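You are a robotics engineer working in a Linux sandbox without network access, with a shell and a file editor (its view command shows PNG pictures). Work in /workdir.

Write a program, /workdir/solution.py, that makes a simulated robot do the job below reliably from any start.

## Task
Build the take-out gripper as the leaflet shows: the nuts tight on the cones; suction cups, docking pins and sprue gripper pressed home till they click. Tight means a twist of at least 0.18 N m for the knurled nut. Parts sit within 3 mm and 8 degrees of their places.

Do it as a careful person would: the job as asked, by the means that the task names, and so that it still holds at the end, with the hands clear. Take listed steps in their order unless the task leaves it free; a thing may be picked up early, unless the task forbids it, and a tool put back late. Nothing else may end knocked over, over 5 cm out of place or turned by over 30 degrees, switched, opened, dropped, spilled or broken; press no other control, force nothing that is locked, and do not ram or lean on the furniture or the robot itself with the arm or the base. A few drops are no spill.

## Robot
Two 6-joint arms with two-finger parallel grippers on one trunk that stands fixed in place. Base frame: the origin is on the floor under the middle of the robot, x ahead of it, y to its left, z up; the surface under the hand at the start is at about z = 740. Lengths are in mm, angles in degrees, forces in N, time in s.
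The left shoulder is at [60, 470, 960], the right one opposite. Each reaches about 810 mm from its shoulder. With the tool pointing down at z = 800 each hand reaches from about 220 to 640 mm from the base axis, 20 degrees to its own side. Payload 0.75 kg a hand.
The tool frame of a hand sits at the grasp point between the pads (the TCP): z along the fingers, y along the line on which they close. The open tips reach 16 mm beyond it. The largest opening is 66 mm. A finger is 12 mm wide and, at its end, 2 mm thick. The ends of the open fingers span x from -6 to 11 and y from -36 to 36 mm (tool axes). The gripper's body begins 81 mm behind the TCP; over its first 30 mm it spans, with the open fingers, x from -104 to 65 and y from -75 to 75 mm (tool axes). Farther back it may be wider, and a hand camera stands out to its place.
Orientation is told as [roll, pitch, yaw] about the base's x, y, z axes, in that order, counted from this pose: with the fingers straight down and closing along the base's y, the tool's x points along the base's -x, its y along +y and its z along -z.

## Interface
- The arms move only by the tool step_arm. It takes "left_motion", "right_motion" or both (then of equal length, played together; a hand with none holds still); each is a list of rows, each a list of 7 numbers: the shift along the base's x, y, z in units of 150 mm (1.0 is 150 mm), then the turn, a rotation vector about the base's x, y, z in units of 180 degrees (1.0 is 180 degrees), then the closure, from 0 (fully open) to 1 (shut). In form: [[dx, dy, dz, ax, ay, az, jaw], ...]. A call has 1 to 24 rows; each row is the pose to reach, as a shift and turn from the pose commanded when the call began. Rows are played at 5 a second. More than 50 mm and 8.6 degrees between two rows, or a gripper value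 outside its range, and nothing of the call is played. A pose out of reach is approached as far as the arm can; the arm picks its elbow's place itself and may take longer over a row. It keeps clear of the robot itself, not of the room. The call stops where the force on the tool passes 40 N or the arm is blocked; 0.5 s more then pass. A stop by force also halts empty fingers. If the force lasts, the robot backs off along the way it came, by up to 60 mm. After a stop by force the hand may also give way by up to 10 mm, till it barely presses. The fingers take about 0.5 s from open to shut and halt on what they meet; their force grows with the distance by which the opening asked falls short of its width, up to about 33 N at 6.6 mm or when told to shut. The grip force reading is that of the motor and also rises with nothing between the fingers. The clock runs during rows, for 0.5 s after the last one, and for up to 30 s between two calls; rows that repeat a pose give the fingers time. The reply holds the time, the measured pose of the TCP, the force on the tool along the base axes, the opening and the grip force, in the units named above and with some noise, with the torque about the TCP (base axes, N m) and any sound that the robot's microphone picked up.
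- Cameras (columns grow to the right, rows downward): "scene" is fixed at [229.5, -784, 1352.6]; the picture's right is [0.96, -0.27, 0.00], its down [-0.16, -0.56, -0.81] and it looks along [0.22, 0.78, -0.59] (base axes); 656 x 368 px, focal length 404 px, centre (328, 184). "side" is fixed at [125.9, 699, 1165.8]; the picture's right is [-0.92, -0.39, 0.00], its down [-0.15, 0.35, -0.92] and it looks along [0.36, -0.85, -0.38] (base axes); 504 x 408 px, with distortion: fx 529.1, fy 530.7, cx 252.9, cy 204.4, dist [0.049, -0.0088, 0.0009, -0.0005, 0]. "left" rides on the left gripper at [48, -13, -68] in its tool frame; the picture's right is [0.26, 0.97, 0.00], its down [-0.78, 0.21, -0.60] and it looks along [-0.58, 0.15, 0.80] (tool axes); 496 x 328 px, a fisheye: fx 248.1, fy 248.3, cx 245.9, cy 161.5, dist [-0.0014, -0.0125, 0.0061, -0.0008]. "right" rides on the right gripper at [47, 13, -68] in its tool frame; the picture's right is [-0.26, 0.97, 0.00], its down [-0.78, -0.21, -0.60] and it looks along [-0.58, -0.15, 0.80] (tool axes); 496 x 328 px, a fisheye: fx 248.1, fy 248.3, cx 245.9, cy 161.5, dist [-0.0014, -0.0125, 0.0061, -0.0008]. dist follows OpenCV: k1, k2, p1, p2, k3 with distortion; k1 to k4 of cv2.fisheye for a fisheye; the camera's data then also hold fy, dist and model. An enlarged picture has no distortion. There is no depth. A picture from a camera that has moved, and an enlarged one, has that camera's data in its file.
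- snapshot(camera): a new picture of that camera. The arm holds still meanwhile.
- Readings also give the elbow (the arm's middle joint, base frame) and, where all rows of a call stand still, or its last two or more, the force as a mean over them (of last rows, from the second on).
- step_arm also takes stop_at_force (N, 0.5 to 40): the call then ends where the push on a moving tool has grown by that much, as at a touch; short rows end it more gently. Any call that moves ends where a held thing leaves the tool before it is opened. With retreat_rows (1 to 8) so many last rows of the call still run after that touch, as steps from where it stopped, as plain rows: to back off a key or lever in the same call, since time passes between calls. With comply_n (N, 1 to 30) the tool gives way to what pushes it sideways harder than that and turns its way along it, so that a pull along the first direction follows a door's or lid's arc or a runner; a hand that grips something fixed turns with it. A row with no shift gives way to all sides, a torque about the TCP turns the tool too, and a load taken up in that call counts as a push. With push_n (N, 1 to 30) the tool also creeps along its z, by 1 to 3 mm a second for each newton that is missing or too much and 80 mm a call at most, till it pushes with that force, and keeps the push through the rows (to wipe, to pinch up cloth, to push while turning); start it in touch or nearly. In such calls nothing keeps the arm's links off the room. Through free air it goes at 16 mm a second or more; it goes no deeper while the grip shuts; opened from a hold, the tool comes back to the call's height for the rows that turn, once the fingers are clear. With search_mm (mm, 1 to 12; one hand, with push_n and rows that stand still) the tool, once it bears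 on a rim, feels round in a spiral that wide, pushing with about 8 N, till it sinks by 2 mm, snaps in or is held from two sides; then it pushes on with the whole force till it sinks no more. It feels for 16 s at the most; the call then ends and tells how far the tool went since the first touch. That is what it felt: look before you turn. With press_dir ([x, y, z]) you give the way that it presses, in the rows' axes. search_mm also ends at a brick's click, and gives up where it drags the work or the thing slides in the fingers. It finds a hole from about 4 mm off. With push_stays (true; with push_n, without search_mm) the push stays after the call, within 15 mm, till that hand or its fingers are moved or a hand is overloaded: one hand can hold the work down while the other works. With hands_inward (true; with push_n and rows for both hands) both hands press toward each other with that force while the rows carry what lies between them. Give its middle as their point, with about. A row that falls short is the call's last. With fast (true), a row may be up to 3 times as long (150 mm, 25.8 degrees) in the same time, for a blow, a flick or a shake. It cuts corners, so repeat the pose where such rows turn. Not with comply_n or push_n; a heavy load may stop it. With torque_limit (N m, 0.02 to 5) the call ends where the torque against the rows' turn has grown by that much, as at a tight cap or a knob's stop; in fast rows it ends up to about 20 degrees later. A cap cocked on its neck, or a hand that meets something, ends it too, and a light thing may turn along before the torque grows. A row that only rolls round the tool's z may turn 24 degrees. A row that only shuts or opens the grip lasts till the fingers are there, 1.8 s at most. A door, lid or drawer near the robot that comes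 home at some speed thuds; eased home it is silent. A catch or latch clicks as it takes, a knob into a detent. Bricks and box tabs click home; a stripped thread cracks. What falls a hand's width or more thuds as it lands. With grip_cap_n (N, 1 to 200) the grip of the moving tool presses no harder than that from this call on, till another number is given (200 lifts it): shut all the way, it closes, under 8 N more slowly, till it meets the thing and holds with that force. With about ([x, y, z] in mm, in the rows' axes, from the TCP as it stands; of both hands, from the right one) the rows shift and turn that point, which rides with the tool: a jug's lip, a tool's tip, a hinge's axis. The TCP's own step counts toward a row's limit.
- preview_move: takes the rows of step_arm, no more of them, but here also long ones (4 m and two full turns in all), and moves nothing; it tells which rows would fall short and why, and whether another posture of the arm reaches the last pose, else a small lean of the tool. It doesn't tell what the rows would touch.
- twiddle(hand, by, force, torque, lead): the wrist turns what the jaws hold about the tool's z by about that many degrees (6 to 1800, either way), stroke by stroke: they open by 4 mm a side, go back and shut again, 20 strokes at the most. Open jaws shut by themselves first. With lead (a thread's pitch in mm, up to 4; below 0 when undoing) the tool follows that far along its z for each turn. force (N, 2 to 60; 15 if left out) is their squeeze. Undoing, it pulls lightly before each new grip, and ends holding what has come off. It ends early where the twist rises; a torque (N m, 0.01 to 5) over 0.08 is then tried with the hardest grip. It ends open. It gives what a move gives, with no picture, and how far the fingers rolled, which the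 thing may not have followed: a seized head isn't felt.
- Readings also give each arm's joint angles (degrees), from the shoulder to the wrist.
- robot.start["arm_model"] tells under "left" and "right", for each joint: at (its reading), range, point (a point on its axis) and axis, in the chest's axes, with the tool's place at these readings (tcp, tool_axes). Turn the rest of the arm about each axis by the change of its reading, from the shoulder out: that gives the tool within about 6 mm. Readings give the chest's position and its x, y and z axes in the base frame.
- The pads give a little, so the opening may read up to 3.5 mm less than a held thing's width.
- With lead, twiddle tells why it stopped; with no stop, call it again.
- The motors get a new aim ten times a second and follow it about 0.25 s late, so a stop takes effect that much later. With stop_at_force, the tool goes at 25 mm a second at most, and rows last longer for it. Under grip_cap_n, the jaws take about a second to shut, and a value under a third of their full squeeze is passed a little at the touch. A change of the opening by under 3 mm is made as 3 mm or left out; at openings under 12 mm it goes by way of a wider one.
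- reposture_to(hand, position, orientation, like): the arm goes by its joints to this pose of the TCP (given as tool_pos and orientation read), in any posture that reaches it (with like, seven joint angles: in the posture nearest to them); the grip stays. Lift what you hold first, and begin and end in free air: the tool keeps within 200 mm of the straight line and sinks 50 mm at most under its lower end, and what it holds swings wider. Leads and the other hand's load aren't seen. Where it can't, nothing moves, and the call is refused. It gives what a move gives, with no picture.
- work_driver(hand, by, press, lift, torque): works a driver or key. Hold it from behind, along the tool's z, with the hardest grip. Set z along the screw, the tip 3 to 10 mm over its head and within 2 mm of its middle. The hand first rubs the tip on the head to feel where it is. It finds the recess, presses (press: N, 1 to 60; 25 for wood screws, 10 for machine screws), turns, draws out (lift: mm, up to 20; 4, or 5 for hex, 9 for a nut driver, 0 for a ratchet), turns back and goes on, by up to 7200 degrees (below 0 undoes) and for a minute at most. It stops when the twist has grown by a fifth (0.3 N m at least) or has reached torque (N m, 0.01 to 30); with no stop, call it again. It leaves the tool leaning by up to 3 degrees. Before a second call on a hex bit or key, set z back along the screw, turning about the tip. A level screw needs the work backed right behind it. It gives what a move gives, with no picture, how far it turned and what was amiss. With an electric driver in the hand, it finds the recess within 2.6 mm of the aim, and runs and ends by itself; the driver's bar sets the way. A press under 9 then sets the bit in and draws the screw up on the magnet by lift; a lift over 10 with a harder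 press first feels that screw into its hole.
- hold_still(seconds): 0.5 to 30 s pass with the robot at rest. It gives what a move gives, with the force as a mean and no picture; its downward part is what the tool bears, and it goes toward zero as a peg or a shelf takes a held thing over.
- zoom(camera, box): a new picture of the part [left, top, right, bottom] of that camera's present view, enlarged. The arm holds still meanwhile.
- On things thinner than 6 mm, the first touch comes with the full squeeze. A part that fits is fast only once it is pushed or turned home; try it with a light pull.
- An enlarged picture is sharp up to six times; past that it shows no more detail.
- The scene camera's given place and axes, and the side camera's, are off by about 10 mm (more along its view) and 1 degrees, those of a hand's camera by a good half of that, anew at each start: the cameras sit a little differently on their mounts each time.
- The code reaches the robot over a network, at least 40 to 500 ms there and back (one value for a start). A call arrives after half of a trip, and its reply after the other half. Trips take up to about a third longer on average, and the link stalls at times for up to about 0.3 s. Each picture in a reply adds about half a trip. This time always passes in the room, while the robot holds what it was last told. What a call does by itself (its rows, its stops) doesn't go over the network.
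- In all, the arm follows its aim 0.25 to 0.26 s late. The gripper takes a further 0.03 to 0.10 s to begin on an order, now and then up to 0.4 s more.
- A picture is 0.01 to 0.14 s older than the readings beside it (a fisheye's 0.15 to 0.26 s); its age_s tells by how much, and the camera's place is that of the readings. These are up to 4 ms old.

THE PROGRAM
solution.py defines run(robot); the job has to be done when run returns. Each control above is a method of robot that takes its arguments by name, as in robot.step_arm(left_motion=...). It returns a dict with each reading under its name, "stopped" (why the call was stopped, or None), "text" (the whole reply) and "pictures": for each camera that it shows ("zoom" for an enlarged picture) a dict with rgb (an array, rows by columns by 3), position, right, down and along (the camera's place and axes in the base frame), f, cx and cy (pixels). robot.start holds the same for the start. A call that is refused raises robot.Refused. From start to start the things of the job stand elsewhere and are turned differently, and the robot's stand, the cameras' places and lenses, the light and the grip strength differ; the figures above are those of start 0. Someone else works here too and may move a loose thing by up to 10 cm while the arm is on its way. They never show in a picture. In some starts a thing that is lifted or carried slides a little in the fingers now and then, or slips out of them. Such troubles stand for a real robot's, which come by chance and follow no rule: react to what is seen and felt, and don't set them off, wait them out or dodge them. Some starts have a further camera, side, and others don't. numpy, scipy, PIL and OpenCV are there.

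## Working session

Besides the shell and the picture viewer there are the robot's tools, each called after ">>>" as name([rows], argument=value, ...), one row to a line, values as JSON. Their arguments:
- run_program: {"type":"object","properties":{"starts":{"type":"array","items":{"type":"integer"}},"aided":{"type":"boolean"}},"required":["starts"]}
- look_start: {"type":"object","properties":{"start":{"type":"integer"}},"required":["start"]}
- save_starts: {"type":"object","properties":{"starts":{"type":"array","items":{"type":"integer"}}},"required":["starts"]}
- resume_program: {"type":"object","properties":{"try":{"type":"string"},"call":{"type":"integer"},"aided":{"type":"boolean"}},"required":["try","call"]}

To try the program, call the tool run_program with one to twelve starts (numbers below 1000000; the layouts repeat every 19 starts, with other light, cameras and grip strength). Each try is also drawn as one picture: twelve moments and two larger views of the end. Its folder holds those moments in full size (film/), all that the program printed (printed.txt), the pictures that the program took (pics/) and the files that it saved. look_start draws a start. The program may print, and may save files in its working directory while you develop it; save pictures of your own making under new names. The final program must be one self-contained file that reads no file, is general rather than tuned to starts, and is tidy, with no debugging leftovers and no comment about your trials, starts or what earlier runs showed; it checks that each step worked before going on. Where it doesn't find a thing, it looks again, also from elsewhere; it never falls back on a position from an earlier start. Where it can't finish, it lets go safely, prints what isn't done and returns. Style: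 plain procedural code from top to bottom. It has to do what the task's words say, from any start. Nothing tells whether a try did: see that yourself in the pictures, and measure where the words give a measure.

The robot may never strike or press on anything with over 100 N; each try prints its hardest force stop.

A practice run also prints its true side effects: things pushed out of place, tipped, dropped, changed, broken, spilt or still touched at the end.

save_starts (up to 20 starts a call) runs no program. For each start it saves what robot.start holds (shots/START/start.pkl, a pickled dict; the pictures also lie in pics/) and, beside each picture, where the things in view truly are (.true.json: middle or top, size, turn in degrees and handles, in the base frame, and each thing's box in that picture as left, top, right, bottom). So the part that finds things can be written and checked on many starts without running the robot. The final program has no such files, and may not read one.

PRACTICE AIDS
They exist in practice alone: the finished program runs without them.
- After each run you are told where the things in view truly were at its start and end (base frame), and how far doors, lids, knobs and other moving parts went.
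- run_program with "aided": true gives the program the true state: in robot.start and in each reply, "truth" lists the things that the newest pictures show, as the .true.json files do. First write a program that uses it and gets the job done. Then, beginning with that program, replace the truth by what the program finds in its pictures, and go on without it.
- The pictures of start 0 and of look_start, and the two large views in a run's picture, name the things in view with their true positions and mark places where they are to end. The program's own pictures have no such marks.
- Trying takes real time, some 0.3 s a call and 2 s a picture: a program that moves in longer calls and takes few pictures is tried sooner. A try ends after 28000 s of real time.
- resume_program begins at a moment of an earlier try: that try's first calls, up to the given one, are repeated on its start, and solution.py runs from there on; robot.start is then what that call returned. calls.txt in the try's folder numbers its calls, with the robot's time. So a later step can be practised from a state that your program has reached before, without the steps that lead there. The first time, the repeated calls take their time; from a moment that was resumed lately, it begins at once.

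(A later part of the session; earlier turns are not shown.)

View /workdir/v/a.png

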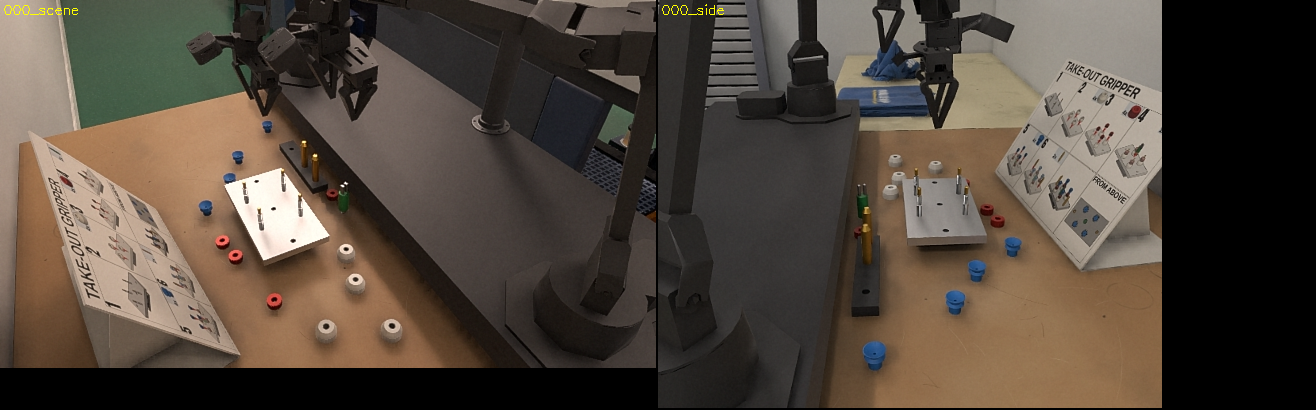

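```bash
cd /workdir; ls; ls src; wc -l src/*; cat src/a.py
```

```text
build.py
lay.py
lib.py
mont.py
old
p0.py
pics
runs
shots
solution.py
src
start0
v
a.py
b.py
c.py
dev.py
x1.py
x2.py
xlib.py
  302 src/a.py
  306 src/b.py
  142 src/c.py
   43 src/dev.py
   20 src/x1.py
   35 src/x2.py
   84 src/xlib.py
  932 total
"""Builds the take-out gripper: cones, knurled nuts, sprue gripper, suction cups, docking pins.

Lengths are in mm and angles in radians.  Poses are true poses in the base frame: the arms'
readings are corrected by a model that is fitted to pictures of the base plate as the work goes on.
"""
from types import SimpleNamespace

import cv2
import numpy as np
from scipy.spatial.transform import Rotation

rad = np.radians
UP = np.array([0.0, 0.0, 1.0])
HANDS = ("left", "right")

# The arms.
SHOULDER = {"left": np.array([60.0, 470.0, 960.0]), "right": np.array([60.0, -470.0, 960.0])}
UPPER_ARM, FOREARM, HAND_LENGTH, ELBOW_BEND = 305.94, 300.0, 199.7, np.arctan2(60, 300)
REACH = 594.0
JOINT_LOW = rad([-170, -95, 15, -150, 12, -168])
JOINT_HIGH = rad([170, 70, 170, 150, 118, 168])
PLAY = rad([0.25, 0.70, 0.48, 0.25, 0.22, 0.35])      # how far friction lets each joint trail its command
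DEAD_BAND = rad([0.025, 0.025, 0.03, 0.08, 0.06, 0.15])
STIFFNESS = np.array([90.0, 260.0, 230.0, 25.0, 80.0, 10.0])      # N m per radian
FULL_OPENING = 66.0

# Spread of the error model: joint offsets, sag, camera mount (shift, turn), shoulder shift.
ARM_SPREAD = np.r_[[rad(2.5)] * 6, [rad(0.1)] * 2, [6.0] * 3, [rad(0.7)] * 3, [3.0] * 3]

W = SimpleNamespace()       # all that is known about the robot and the work


class Trouble(Exception):
    """A step did not work."""


# ---------------------------------------------------------------- geometry

def unit(v):
    return v / np.maximum(np.linalg.norm(v, axis=-1, keepdims=True), 1e-9)


def norm(v):
    return float(np.linalg.norm(v))


def turn(vector):
    return cv2.Rodrigues(np.asarray(vector, float))[0]


def turn_vector(R):
    return Rotation.from_matrix(R).as_rotvec()


def about_z(a):
    c, s = np.cos(a), np.sin(a)
    return np.array([[c, -s, 0], [s, c, 0], [0, 0, 1.0]])


def about_y(a):
    c, s = np.cos(a), np.sin(a)
    return np.array([[c, 0, s], [0, 1.0, 0], [-s, 0, c]])


def wrap(a, period=2 * np.pi):
    return (a + period / 2) % period - period / 2


def bearing(hand, p):
    """Compass direction of a point as seen from a shoulder."""
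    return np.arctan2(p[1] - SHOULDER[hand][1], p[0] - SHOULDER[hand][0])


def attitude(heading, tilt, flip=0):
    """Tool axes with the fingers leaning by tilt toward heading and closing along a level line."""
    return about_z(heading) @ about_y(np.pi - tilt) @ about_z(np.pi * flip)


# ---------------------------------------------------------------- kinematics

def chain(hand, q):
    """Tool pose, and the axis and a point of every joint."""
    R1 = about_z(q[0])
    R3 = R1 @ about_y(q[1] + q[2])
    R4 = R3 @ about_z(q[3])
    R = R4 @ about_y(q[4]) @ about_z(q[5])
    shoulder = SHOULDER[hand]
    elbow = shoulder + UPPER_ARM * (R1 @ about_y(q[1] + ELBOW_BEND))[:, 2]
    wrist = elbow + FOREARM * R3[:, 2]
    axes = np.array([UP, R1[:, 1], R1[:, 1], R3[:, 2], R4[:, 1], R[:, 2]])
    return wrist + HAND_LENGTH * R[:, 2], R, axes, np.array([shoulder, shoulder, elbow, wrist, wrist, wrist])


def forward(hand, q):
    return chain(hand, q)[:2]


def inverse(hand, p, R):
    w = p - HAND_LENGTH * R[:, 2] - SHOULDER[hand]
    d = min(norm(w), UPPER_ARM + FOREARM - 1e-3)
    heading, slope = np.arctan2(w[1], w[0]), np.arctan2(np.hypot(w[0], w[1]), w[2])
    spare = UPPER_ARM ** 2 - FOREARM ** 2
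    upper = slope - np.arccos(np.clip((d * d + spare) / (2 * UPPER_ARM * d), -1, 1))
    lower = slope + np.arccos(np.clip((d * d - spare) / (2 * FOREARM * d), -1, 1))
    M = (about_z(heading) @ about_y(lower)).T @ R
    return np.array([heading, upper - ELBOW_BEND, lower - upper + ELBOW_BEND, np.arctan2(M[1, 2], M[0, 2]),
                     np.arccos(np.clip(M[2, 2], -1, 1)), np.arctan2(M[2, 1], -M[2, 0])])


def weight_torques(q):
    """Rough torque of the arm's own weight on shoulder and elbow, N m."""
    upper, lower = q[1] + ELBOW_BEND, q[1] + q[2]
    hand = np.sin(lower) * np.cos(q[4]) + np.cos(lower) * np.sin(q[4]) * np.cos(q[3])
    elbow = 4.3 * np.sin(lower) + 0.9 * hand
    return np.array([6.9 * np.sin(upper) + elbow, elbow])


def joint_errors(hand, q):
    model = W.arm[hand].model
    error = model[:6].copy()
    error[1:3] += model[6:8] * weight_torques(q)
    return error


def true_pose(hand, q=None):
    q = W.arm[hand].q if q is None else q
    p, R = forward(hand, q + joint_errors(hand, q))
    return p + W.arm[hand].model[14:17], R


def true_camera(hand, q):
    arm = W.arm[hand]
    p, R = true_pose(hand, q)
    return p + R @ (arm.mount_p + arm.model[8:11]), R @ turn(arm.model[11:14]) @ arm.mount_R


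def joints_for(hand, p, R):
    """The readings at which the tool truly has this pose."""
    q = inverse(hand, p - W.arm[hand].model[14:17], R)
    return q - joint_errors(hand, q)


def stretch(hand, p, R):
    return norm(p - HAND_LENGTH * R[:, 2] - SHOULDER[hand])


def reachable(hand, p, R):
    if stretch(hand, p, R) > REACH:
        return False
    q = joints_for(hand, p, R)
    return bool((q > JOINT_LOW).all() and (q < JOINT_HIGH).all())


# ---------------------------------------------------------------- moving

def read_pose(reply, hand):
    R = Rotation.from_euler("xyz", reply[hand + "_orientation"], degrees=True).as_matrix()
    return np.array(reply[hand + "_tool_pos"], float), R @ np.diag([-1.0, 1.0, -1.0])


def note_reply(reply):
    W.reply = reply
    for hand in HANDS:
        arm = W.arm[hand]
        arm.q = inverse(hand, *read_pose(reply, hand))
        arm.gap = reply[hand + "_finger_gap"]
        arm.force = np.array(reply.get(hand + "_mean force", reply[hand + "_contact_force"]), float)


def rows_along(hand, commands):
    """Poses along a line of joint commands, close enough together to be rows."""
    poses = []
    for q0, q1 in zip(commands, commands[1:]):
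        for n in range(1, 200):
            part = [forward(hand, q0 + (q1 - q0) * k / n) for k in range(n + 1)]
            if all(norm(a[0] - b[0]) < 46 and np.trace(a[1] @ b[1].T) > 1 + 2 * np.cos(rad(8.3))
                   for a, b in zip(part, part[1:])):
                break
        poses += part[1:]
    return poses


def play_poses(hand, poses, origin, **options):
    arm = W.arm[hand]
    rows = [[float(x) for x in (*((p - origin[0]) / 150), *(turn_vector(R @ origin[1].T) / np.pi), arm.jaw)]
            for p, R in poses]
    note_reply(W.robot.step_arm(**{hand + "_motion": rows}, **options))
    return W.reply


def learn_friction(arm, before, way):
    """Each joint rests at its command less a bias and, against the way it came, its play; track both."""
    swept = np.abs(arm.q - before)
    arm.doubt[:, 0, 0] += (0.015 * swept[:3].sum() + rad(0.03)) ** 2
    arm.doubt[:, 1, 1] += rad(0.015) ** 2
    lag = arm.command - arm.q
    for j in range(6):
        h = np.array([1.0, way[j]])
        surprise = lag[j] - h @ arm.friction[j]
        if way[j] and (swept[j] > rad(0.1) or surprise * way[j] > rad(0.15)):
            noise = rad(0.2 if swept[j] > rad(4) else 0.09) ** 2
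            gain = arm.doubt[j] @ h / (h @ arm.doubt[j] @ h + noise)
            arm.friction[j] += gain * surprise
            arm.doubt[j] -= np.outer(gain, h @ arm.doubt[j])
    arm.friction[:, 1] = np.clip(arm.friction[:, 1], 0.4 * PLAY, 2 * PLAY)


def resync(arm):
    """After a stop the commanded pose is the measured one."""
    arm.command, arm.push = arm.q.copy(), 0.0
    arm.doubt[:, 0, 0] += rad(0.2) ** 2


def give_under_push(hand, q):
    """How far the joints give for each newton with which the tool pushes straight down."""
    p, _, axes, pivots = chain(hand, q)
    return -np.cross(axes, p - pivots)[:, 2] / 1000 / STIFFNESS


def drive(hand, path, rest=0, free=True, push=0.0, **options):
    """Take the joints' readings along a path, leading each joint by its friction and by a downward push."""
    arm = W.arm[hand]
    before, q, way, commands = arm.q, arm.q, np.zeros(6), [arm.command]
    plain = arm.command - arm.push * give_under_push(hand, arm.q)
    for target, force in zip(path, np.linspace(arm.push, push, len(path) + 1)[1:]):
        moving = np.abs(target - q) > DEAD_BAND
        way, q = np.where(moving, np.sign(target - q), way), np.where(moving, target, q)
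        plain = np.where(moving, q + arm.friction[:, 0] + way * arm.friction[:, 1], plain)
        commands.append(plain + force * give_under_push(hand, q))
    poses = rows_along(hand, commands)
    poses += poses[-1:] * rest
    origin = forward(hand, arm.command)
    for first in range(0, len(poses), 24):
        reply = play_poses(hand, poses[first:first + 24], origin, **options)
        if reply["stopped"] or "out of reach" in reply["text"]:
            resync(arm)
            return reply
        origin = poses[first:first + 24][-1]
    arm.command, arm.push = commands[-1], push
    if free:
        learn_friction(arm, before, way)
    return reply


def straight(hand, p, R, step=25.0):
    """Joint readings along the straight line from where the tool is to a pose."""
    p0, R0 = true_pose(hand)
    swing = turn_vector(R @ R0.T)
    n = int(max(norm(p - p0) / step, norm(swing) / rad(6))) + 1
    return [joints_for(hand, p0 + (p - p0) * k / n, turn(swing * k / n) @ R0) for k in range(1, n + 1)]


def glide(hand, p, R, step=25.0, **options):
    return drive(hand, straight(hand, p, R, step), **options)


def settle(hand, p, R, tolerance=0.5, tries=4):
    """Correct the tool's pose till it is within the tolerance."""
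    for _ in range(tries):
        here, axes = true_pose(hand)
        if norm(here - p) < tolerance and norm(turn_vector(axes @ R.T)) < rad(0.8):
            break
        drive(hand, [joints_for(hand, p, R)], rest=1)


def aim(hand, p, R, point, tolerance=0.45, tries=5):
    """Bring a point of the tool over its place by small turns of the wrist, whose play matters least."""
    for _ in range(tries):
        q = W.arm[hand].q.copy()
        here, axes = true_pose(hand)
        miss = (p + R @ point - here - axes @ point)[:2]
        if norm(miss) < tolerance:
            return
        _, _, joints, pivots = chain(hand, q)
        J = np.cross(joints, here + axes @ point - pivots)[:, :2].T
        step = np.linalg.solve(J[:, 3:5].T @ J[:, 3:5] + 100 * np.eye(2), J[:, 3:5].T @ miss)
        q[3:5] += step
        if norm(turn_vector(true_pose(hand, q)[1] @ R.T)[:2]) > rad(1.2):
            q = joints_for(hand, p, R)
        drive(hand, [q], rest=1)


def set_opening(hand, opening, rows=2, **options):
    arm = W.arm[hand]
    arm.jaw = float(np.clip(1 - opening / FULL_OPENING, 0, 1))
    pose = forward(hand, arm.command)
    return play_poses(hand, [pose] * rows, pose, **options)


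def begin(robot):
    W.robot, W.arm, W.sightings, W.parts = robot, {}, [], []
    for hand in HANDS:
        p, R = read_pose(robot.start, hand)
        picture = robot.start["pictures"][hand]
        lens = SimpleNamespace(f=picture["f"], centre=np.array([picture["cx"], picture["cy"]]),
                               size=np.array(picture["rgb"].shape[1::-1]))
        W.arm[hand] = SimpleNamespace(lens=lens, model=np.zeros(len(ARM_SPREAD)), jaw=0.0, push=0.0, command=inverse(hand, p, R), held=None,
                                      friction=np.column_stack([0 * PLAY, PLAY]),
                                      doubt=np.array([np.diag([rad(0.5), 0.25 * play]) ** 2 for play in PLAY]),
                                      mount_p=R.T @ (picture["position"] - p), mount_R=R.T @ picture_axes(picture))
    note_reply(robot.start)
```

```bash
cd /workdir; cat src/b.py
```

```text
# ---------------------------------------------------------------- pictures

WIDE = (70.0, 0.0, 420.0, 250.0)
MEDIUM = (130.0, 20.0, 380.0, 250.0)

# The base plate, measured from the middle of its top face.
TABLE_Z, PLATE_Z = 740.0, 790.0
PLATE_HALF = np.array([67.5, 120.0])
STUDS = [np.array([x, y, 0.0]) for x in (42.0, -42.0) for y in (43.5, -43.5)]
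STUD_HEIGHT, TIP_FOOT, TIP_RADIUS = 56.25, 42.0, 3.45
HOLES, HOLE_RADIUS = [np.array([0.0, y, 0.0]) for y in (-100.0, 0.0, 100.0)], 5.25
PLATE_SPREAD = np.array([100.0, 100.0, 2.0, rad(4)])


def picture_axes(picture):
    U, _, V = np.linalg.svd(np.column_stack([picture["right"], picture["down"], picture["along"]]))
    return U @ V


def ramp(x, low, high):
    return np.clip((x - low) / (high - low), 0, 1).astype(np.float32)


def table_colour(rgb):
    x = rgb[::4, ::4].reshape(-1, 3) + 1.0
    u, v = np.log(x[:, 0] / x[:, 1]), np.log(x[:, 1] / x[:, 2])
    brown = (u > 0.12) & (u < 0.55) & (v > 0.12) & (v < 0.55) & (x[:, 0] > 50)
    return np.median(x[brown], 0) if brown.sum() > 150 else np.array([160.0, 120.0, 88.0])


def make_view(hand, picture):
    """A picture with its camera's pose and, for each material, how much every pixel looks like it."""
    arm = W.arm[hand]
    R = picture_axes(picture) @ arm.mount_R.T
    q = inverse(hand, picture["position"] - R @ arm.mount_p, R)
    rgb = picture["rgb"].astype(np.float32)
    table = table_colour(rgb)
    soft = cv2.GaussianBlur(rgb, (0, 0), 0.8) + 6
    u = np.log(soft[..., 0] / soft[..., 1]) - np.log(table[0] / table[1])
    v = np.log(soft[..., 1] / soft[..., 2]) - np.log(table[1] / table[2])
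    light = soft.mean(2) / table.mean()
    looks = {"plate": ramp(u + v, 0, -0.55) * ramp(light, 0.35, 0.75) * ramp(u + v, -1.15, -0.9),
             "gold": ramp(v, -0.15, 0.45) * ramp(u, 0.35, 0.15) * ramp(u, -0.4, -0.25),
             "white": ramp(u + v, -0.05, -0.4) * ramp(light, 0.4, 0.75) * ramp(u + v, -1.0, -0.75),
             "red": ramp(u, 0.1, 0.6) * ramp(v, 0.35, 0.15),
             "blue": ramp(u, -0.3, -0.75) * ramp(v, -0.35, -0.6),
             "green": ramp(u, -0.3, -0.75) * ramp(v, -0.2, 0.05)}
    black = (light < 0.45) & (np.abs(u + 0.22) < 0.25) & (np.abs(v + 0.25) < 0.25)
    fingers = cv2.morphologyEx(black.astype(np.uint8), cv2.MORPH_OPEN, np.ones((13, 13)))
    p, R = true_camera(hand, q)
    return SimpleNamespace(hand=hand, q=q, p=p, R=R, f=picture["f"], rgb=rgb, looks=looks, u=u, v=v, light=light,
                           centre=np.array([picture["cx"], picture["cy"]]) - 0.5,
                           free=cv2.dilate(fingers, np.ones((7, 7))) == 0)


def look(hand, box=WIDE):
    return make_view(hand, W.robot.zoom(camera=hand, box=[float(x) for x in box])["pictures"]["zoom"])


def look_at(hand, point, radius):
    """An enlarged picture of the space round a point."""
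    p, R = true_camera(hand, W.arm[hand].q)
    d, lens = (point - p) @ R, W.arm[hand].lens
    middle = lens.centre + lens.f * np.arctan2(norm(d[:2]), d[2]) * unit(d[:2])
    half = min(lens.f * np.arctan2(radius, norm(d)), 150)
    middle = np.clip(middle, half, lens.size - half)
    return look(hand, (*(middle - half), *(middle + half)))


def project(view, X):
    d = (X - view.p) @ view.R
    return d[..., :2] / np.maximum(d[..., 2:], 1.0) * view.f + view.centre, d[..., 2]


def in_picture(view, uv, depth, border=3):
    height, width = view.light.shape
    return (depth > 20) & (uv > border).all(-1) & (uv < [width - 1 - border, height - 1 - border]).all(-1)


def sample(image, uv):
    uv = uv.astype(np.float32)
    return cv2.remap(image, uv[..., 0], uv[..., 1], cv2.INTER_LINEAR, borderMode=cv2.BORDER_REPLICATE)


def find_edges(view, uv, normal, material, reach):
    """How far along its normal the edge of the material lies from each point, and how clear it is."""
    t = np.arange(-reach - 4, reach + 4.01, 0.5)
    points = uv[:, None] + normal[:, None] * t[None, :, None]
    F = np.zeros(points.shape[:2], np.float32)
    for name in set(material):
        F[material == name] = sample(view.looks[name], points[material == name])
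    drop = (F[:, 2:-14] + F[:, 4:-12] + F[:, 6:-10] - F[:, 10:-6] - F[:, 12:-4] - F[:, 14:-2]) / 3
    t = t[8:-8]
    best = np.argmax(drop * (1 - 0.4 * (t / reach) ** 2), 1)
    near = np.arange(-3, 3.01, 0.5)
    C = sample(view.rgb, uv[:, None] + normal[:, None] * (t[best][:, None] + near)[..., None])
    contrast = unit(C[:, :3].mean(1) - C[:, -3:].mean(1))
    weight = np.maximum(-np.einsum("ntc,nc->nt", np.diff(C, axis=1), contrast), 0) ** 2 + 1e-6
    return t[best] + (weight * (near[1:] - 0.25)).sum(1) / weight.sum(1), drop[np.arange(len(uv)), best]


def measure_edges(view, X, tangent, outward, material, reach):
    """Compare the edges of a model with the picture; the Jacobian is that of a shift of each point."""
    uv, depth = project(view, X)
    seen = in_picture(view, uv, depth)
    seen[seen] = view.free[uv[seen, 1].astype(int), uv[seen, 0].astype(int)]
    if seen.sum() < 8:
        return None
    X, uv, depth = X[seen], uv[seen], depth[seen]
    normal = unit(project(view, X + 0.1 * tangent[seen])[0] - uv)[:, ::-1] * [1, -1]
    normal *= np.sign(((project(view, X + 0.1 * outward[seen])[0] - uv) * normal).sum(1))[:, None]
    offset, strength = find_edges(view, uv, normal, material[seen], reach)
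    J = np.column_stack([normal, -((uv - view.centre) * normal).sum(1) / view.f]) * (view.f / depth)[:, None]
    return SimpleNamespace(X=X, uv=uv, offset=offset, strength=strength, J=J @ view.R.T)


def robust_step(edges, J, reach, prior, so_far):
    """One step of a fit to edges, of which some may be false."""
    step, spread = np.zeros(J.shape[1]), max(0.6, reach / 4)
    for k in range(8):
        miss = (edges.offset - J @ step) / (spread * (3 if k < 2 else 1))
        weight = ramp(edges.strength, 0.08, 0.28) / (1 + miss ** 2) ** 2 / spread ** 2
        edges.information = J.T @ (J * weight[:, None])
        step = np.linalg.solve(edges.information + prior, J.T @ (weight * edges.offset) - prior @ so_far)
    edges.good = (np.abs(edges.offset - J @ step) < 1.2) & (edges.strength > 0.15)
    return step


def circle(centre, radius, n, R=np.eye(3)):
    a = np.arange(n) * 2 * np.pi / n
    outward = np.outer(np.cos(a), R[:, 0]) + np.outer(np.sin(a), R[:, 1])
    return centre + radius * outward, np.cross(R[:, 2], outward), outward


def frustum_outline(eye, foot, R, z0, r0, z1, r1, n=24):
    """Points, tangents and outward directions along the outline of a frustum."""
    axis, slope, pieces = R[:, 2], (r0 - r1) / (z1 - z0), []
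    for z, r, sign in ((z0, r0, -1), (z1, r1, 1)):
        X, tangent, outward = circle(foot + z * axis, r, n, R)
        face_seen = (eye - X) @ axis * sign > 0
        rim = face_seen != (((eye - X) * (outward + slope * axis)).sum(1) > 0)
        pieces.append((X[rim], tangent[rim], np.where(face_seen[rim, None], outward[rim], sign * axis)))
    e = (eye - foot - z0 * axis) @ R
    cosine = (r0 - slope * e[2]) / max(np.hypot(e[0], e[1]), 1e-6)
    if abs(cosine) < 0.97:
        m = max(1, int((z1 - z0) / 1.5))
        for sign in (1, -1):
            a = np.arctan2(e[1], e[0]) + sign * np.arccos(cosine)
            outward = R @ [np.cos(a), np.sin(a), 0]
            low, high = foot + z0 * axis + r0 * outward, foot + z1 * axis + r1 * outward
            pieces.append((low + np.outer((np.arange(m) + 0.5) / m, high - low),
                           np.tile(unit(high - low), (m, 1)), np.tile(outward, (m, 1))))
    return [np.vstack(x) for x in zip(*pieces)]


# ---------------------------------------------------------------- the plate, and the arms' errors

def on_plate(point):
    return W.plate[:3] + about_z(W.plate[3]) @ point


def plate_edges(eye):
    """The plate's rim, its holes and the brass tips of its studs."""
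    R, pieces = about_z(W.plate[3]), []
    corners = [on_plate(np.r_[PLATE_HALF * s, 0]) for s in ((1, 1), (-1, 1), (-1, -1), (1, -1))]
    for a, b in zip(corners, corners[1:] + corners[:1]):
        m, along = int(norm(b - a) / 4), unit(b - a)
        pieces.append((a + np.outer((np.arange(m) + 0.5) / m, b - a), np.tile(along, (m, 1)),
                       np.tile(np.cross(along, UP), (m, 1)), ["plate"] * m))
    for hole in HOLES:
        X, tangent, outward = circle(on_plate(hole), HOLE_RADIUS, 16)
        pieces.append((X, tangent, -outward, ["plate"] * 16))
    for stud in STUDS:
        foot, top = on_plate(stud), STUD_HEIGHT - 2
        X, tangent, outward = frustum_outline(eye, foot, R, TIP_FOOT + 1, TIP_RADIUS, top, TIP_RADIUS)
        keep = np.abs(tangent[:, 2]) > 0.5
        pieces.append((X[keep], tangent[keep], outward[keep], ["gold"] * keep.sum()))
        X, tangent, outward = frustum_outline(eye, foot, R, top, TIP_RADIUS, STUD_HEIGHT, TIP_RADIUS - 1.2, 16)
        keep = ((eye - X) * (X - foot))[:, :2].sum(1) < 0
        pieces.append((X[keep], tangent[keep], outward[keep], ["gold"] * keep.sum()))
    return [np.concatenate(x) for x in zip(*pieces)]


def fit_camera(view, reaches, shift, swing):
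    """The view with its camera moved so that the plate falls on its picture."""
    fitted, x = SimpleNamespace(**vars(view)), np.zeros(6)
    prior = np.diag([shift ** -2] * 3 + [swing ** -2] * 3)
    for reach in reaches:
        edges = measure_edges(fitted, *plate_edges(fitted.p), reach)
        if edges is None:
            return None
        x += robust_step(edges, -np.column_stack([edges.J, np.cross(edges.X - fitted.p, edges.J)]), reach, prior, x)
        fitted.p, fitted.R = view.p + x[:3], turn(x[3:]) @ view.R
    fitted.edges = edges
    return fitted


def search_plate(view, span):
    """Look for the plate's shape in a top view of the picture, then fit the camera to it."""
    def grid(half_x, half_y):
        return np.meshgrid(np.arange(-half_x, half_x + 1, 2.5), np.arange(-half_y, half_y + 1, 2.5), indexing="ij")

    gx, gy = grid(100 + span, 150 + span)
    uv, depth = project(view, W.plate[:3] + np.stack([gx, gy, 0 * gx], -1))
    top = sample((view.looks["plate"] * 2 - 1) * view.free, uv) * in_picture(view, uv, depth)
    tx, ty = grid(100, 150)
    guesses = []
    for yaw in rad([-8, -4, 0, 4, 8]):
        for scale in (0.9, 1.0, 1.1):
            local = np.stack([tx, ty, 0 * tx], -1) @ about_z(yaw + W.plate[3]) / scale
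            outside = (np.abs(local[..., :2]) - PLATE_HALF).max(-1)
            shape = np.select([outside < -18, outside < 0, outside < 18], [0.3, 1.0, -1.0]) / scale ** 2
            score = cv2.matchTemplate(top.astype(np.float32), shape.astype(np.float32), cv2.TM_CCORR)
            i, j = np.unravel_index(score.argmax(), score.shape)
            guesses.append((score[i, j], i * 2.5 - span, j * 2.5 - span, yaw, scale))
    fits = []
    for _, dx, dy, yaw, scale in sorted(guesses, reverse=True)[:4]:
        moved = SimpleNamespace(**vars(view))
        moved.p = W.plate[:3] + about_z(-yaw) @ (view.p - W.plate[:3] - [dx, dy, 0]) / scale
        moved.R = about_z(-yaw) @ view.R
        fits.append(fit_camera(moved, (20, 14, 9, 6, 4, 3, 2), 30.0, rad(6)))
    return max(filter(None, fits), key=lambda fit: fit.edges.good.sum(), default=None)


def fit_models():
    """Fit both arms' error models and the plate's place to all sightings of the plate."""
    n = len(ARM_SPREAD)
    spread = np.r_[ARM_SPREAD, ARM_SPREAD, PLATE_SPREAD]
    for sweep in range(4):
        x = np.r_[W.arm["left"].model, W.arm["right"].model, W.plate]
        H = np.diag(spread ** -2)
        g = H @ (np.r_[np.zeros(2 * n), W.plate[:2], PLATE_Z, 0] - x)
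        for seen in W.sightings:
            p, R = true_camera(seen.hand, seen.q)
            _, tool, axes, points = chain(seen.hand, seen.q + joint_errors(seen.hand, seen.q))
            joints = np.vstack([np.cross(axes, p - points).T, axes.T])
            zero, first = np.zeros((3, 3)), HANDS.index(seen.hand) * n
            J = np.zeros((6, 2 * n + 4))
            J[:, first:first + n] = np.hstack([joints, joints[:, 1:3] * weight_torques(seen.q),
                                               np.block([[tool, zero, np.eye(3)], [zero, tool, zero]])])
            J[:3, -4:-1] = -np.eye(3)
            J[:, -1] = -np.r_[np.cross(UP, p - W.plate[:3]), UP]
            seen.miss = np.r_[on_plate(seen.p) - p, turn_vector(about_z(W.plate[3]) @ seen.R @ R.T)]
            weight = seen.weight / (1 + seen.miss @ seen.weight @ seen.miss / 25) ** (0.5 if sweep else 0)
            H, g = H + J.T @ weight @ J, g + J.T @ weight @ seen.miss
        x += np.linalg.solve(H, g)
        W.arm["left"].model, W.arm["right"].model, W.plate = x[:n], x[n:2 * n], x[2 * n:]
    W.covariance = np.linalg.inv(H)


def sight_plate(view, span=0):
    """Use the plate in a picture to improve the error model; tells whether it was seen."""
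    fitted = search_plate(view, span) if span else fit_camera(view, (7, 5, 3, 2), 4.0, rad(1.5))
    if fitted is None or fitted.edges.good.sum() < max(60, 0.4 * len(fitted.edges.good)):
        return False
    own = np.linalg.inv(fitted.edges.information + 1e-6 * np.eye(6)) * 4
    back = about_z(-W.plate[3])
    W.sightings.append(SimpleNamespace(hand=view.hand, q=view.q, p=back @ (fitted.p - W.plate[:3]), R=back @ fitted.R,
                                       weight=np.linalg.inv(own + np.diag([0.3 ** 2] * 3 + [rad(0.08) ** 2] * 3))))
    fit_models()
    view.p, view.R = true_camera(view.hand, view.q)
    view.fitted = fitted
    return True


# ---------------------------------------------------------------- the parts in pictures

# Outlines as (height, radius) from the foot up.
SHAPES = {"cone": [(0, 17), (10, 17), (22, 12)],
          "nut": [(0, 13), (14, 13)],
          "cup": [(0, 9), (13, 9), (13.01, 13), (17.5, 7.5), (26, 14)],
          "sprue": [(12, 11), (58, 11)],
          "pin": [(13, 8), (73, 8), (83, 4)]}
MATERIAL = {"cone": "white", "nut": "red", "cup": "blue", "sprue": "green", "pin": "gold"}


def part_outline(kind, eye, foot, R):
    shape = SHAPES[kind]
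    pieces = [frustum_outline(eye, foot, R, *a, *b, 48) for a, b in zip(shape, shape[1:]) if b[0] - a[0] > 0.1]
    X, tangent, outward = [np.vstack(x) for x in zip(*pieces)]
    beside = (X + 0.4 * outward - foot) @ R
    ray = beside[:, None] + unit((X - eye) @ R)[:, None] * np.arange(-40, 40.1, 0.7)[None, :, None]
    radius = np.interp(ray[..., 2], *zip(*shape), left=0, right=0)
    clear = (np.hypot(ray[..., 0], ray[..., 1]) >= radius).all(1)
    return X[clear], tangent[clear], outward[clear], np.array([MATERIAL[kind]] * clear.sum())


def fit_part(view, kind, foot, R, frame, spread, reach):
    """Fit a part's pose to its outline; spread tells how far it may shift and turn along the frame's axes."""
    x, prior = np.zeros(6), np.diag(np.asarray(spread, float) ** -2)
    middle = np.array([0, 0, (SHAPES[kind][0][0] + SHAPES[kind][-1][0]) / 2])
    fit = SimpleNamespace(foot=foot, R=R)
    reach *= view.f / norm(foot + R @ middle - view.p)
    for reach in np.geomspace(max(reach, 4), 2.5, 6):
        edges = measure_edges(view, *part_outline(kind, view.p, fit.foot, fit.R), reach)
        if edges is None:
            return None
        lever = edges.X - fit.foot - fit.R @ middle
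        x += robust_step(edges, np.hstack([edges.J @ frame, np.cross(lever, edges.J) @ frame]), reach, prior, x)
        fit.R = turn(frame @ x[3:]) @ R
        fit.foot = foot + R @ middle + frame @ x[:3] - fit.R @ middle
    fit.edges, fit.share = edges, edges.good.sum() / len(part_outline(kind, view.p, fit.foot, fit.R)[0])
    fit.spread = np.sqrt(np.diag(np.linalg.inv(edges.information + prior)))
    return fit
```

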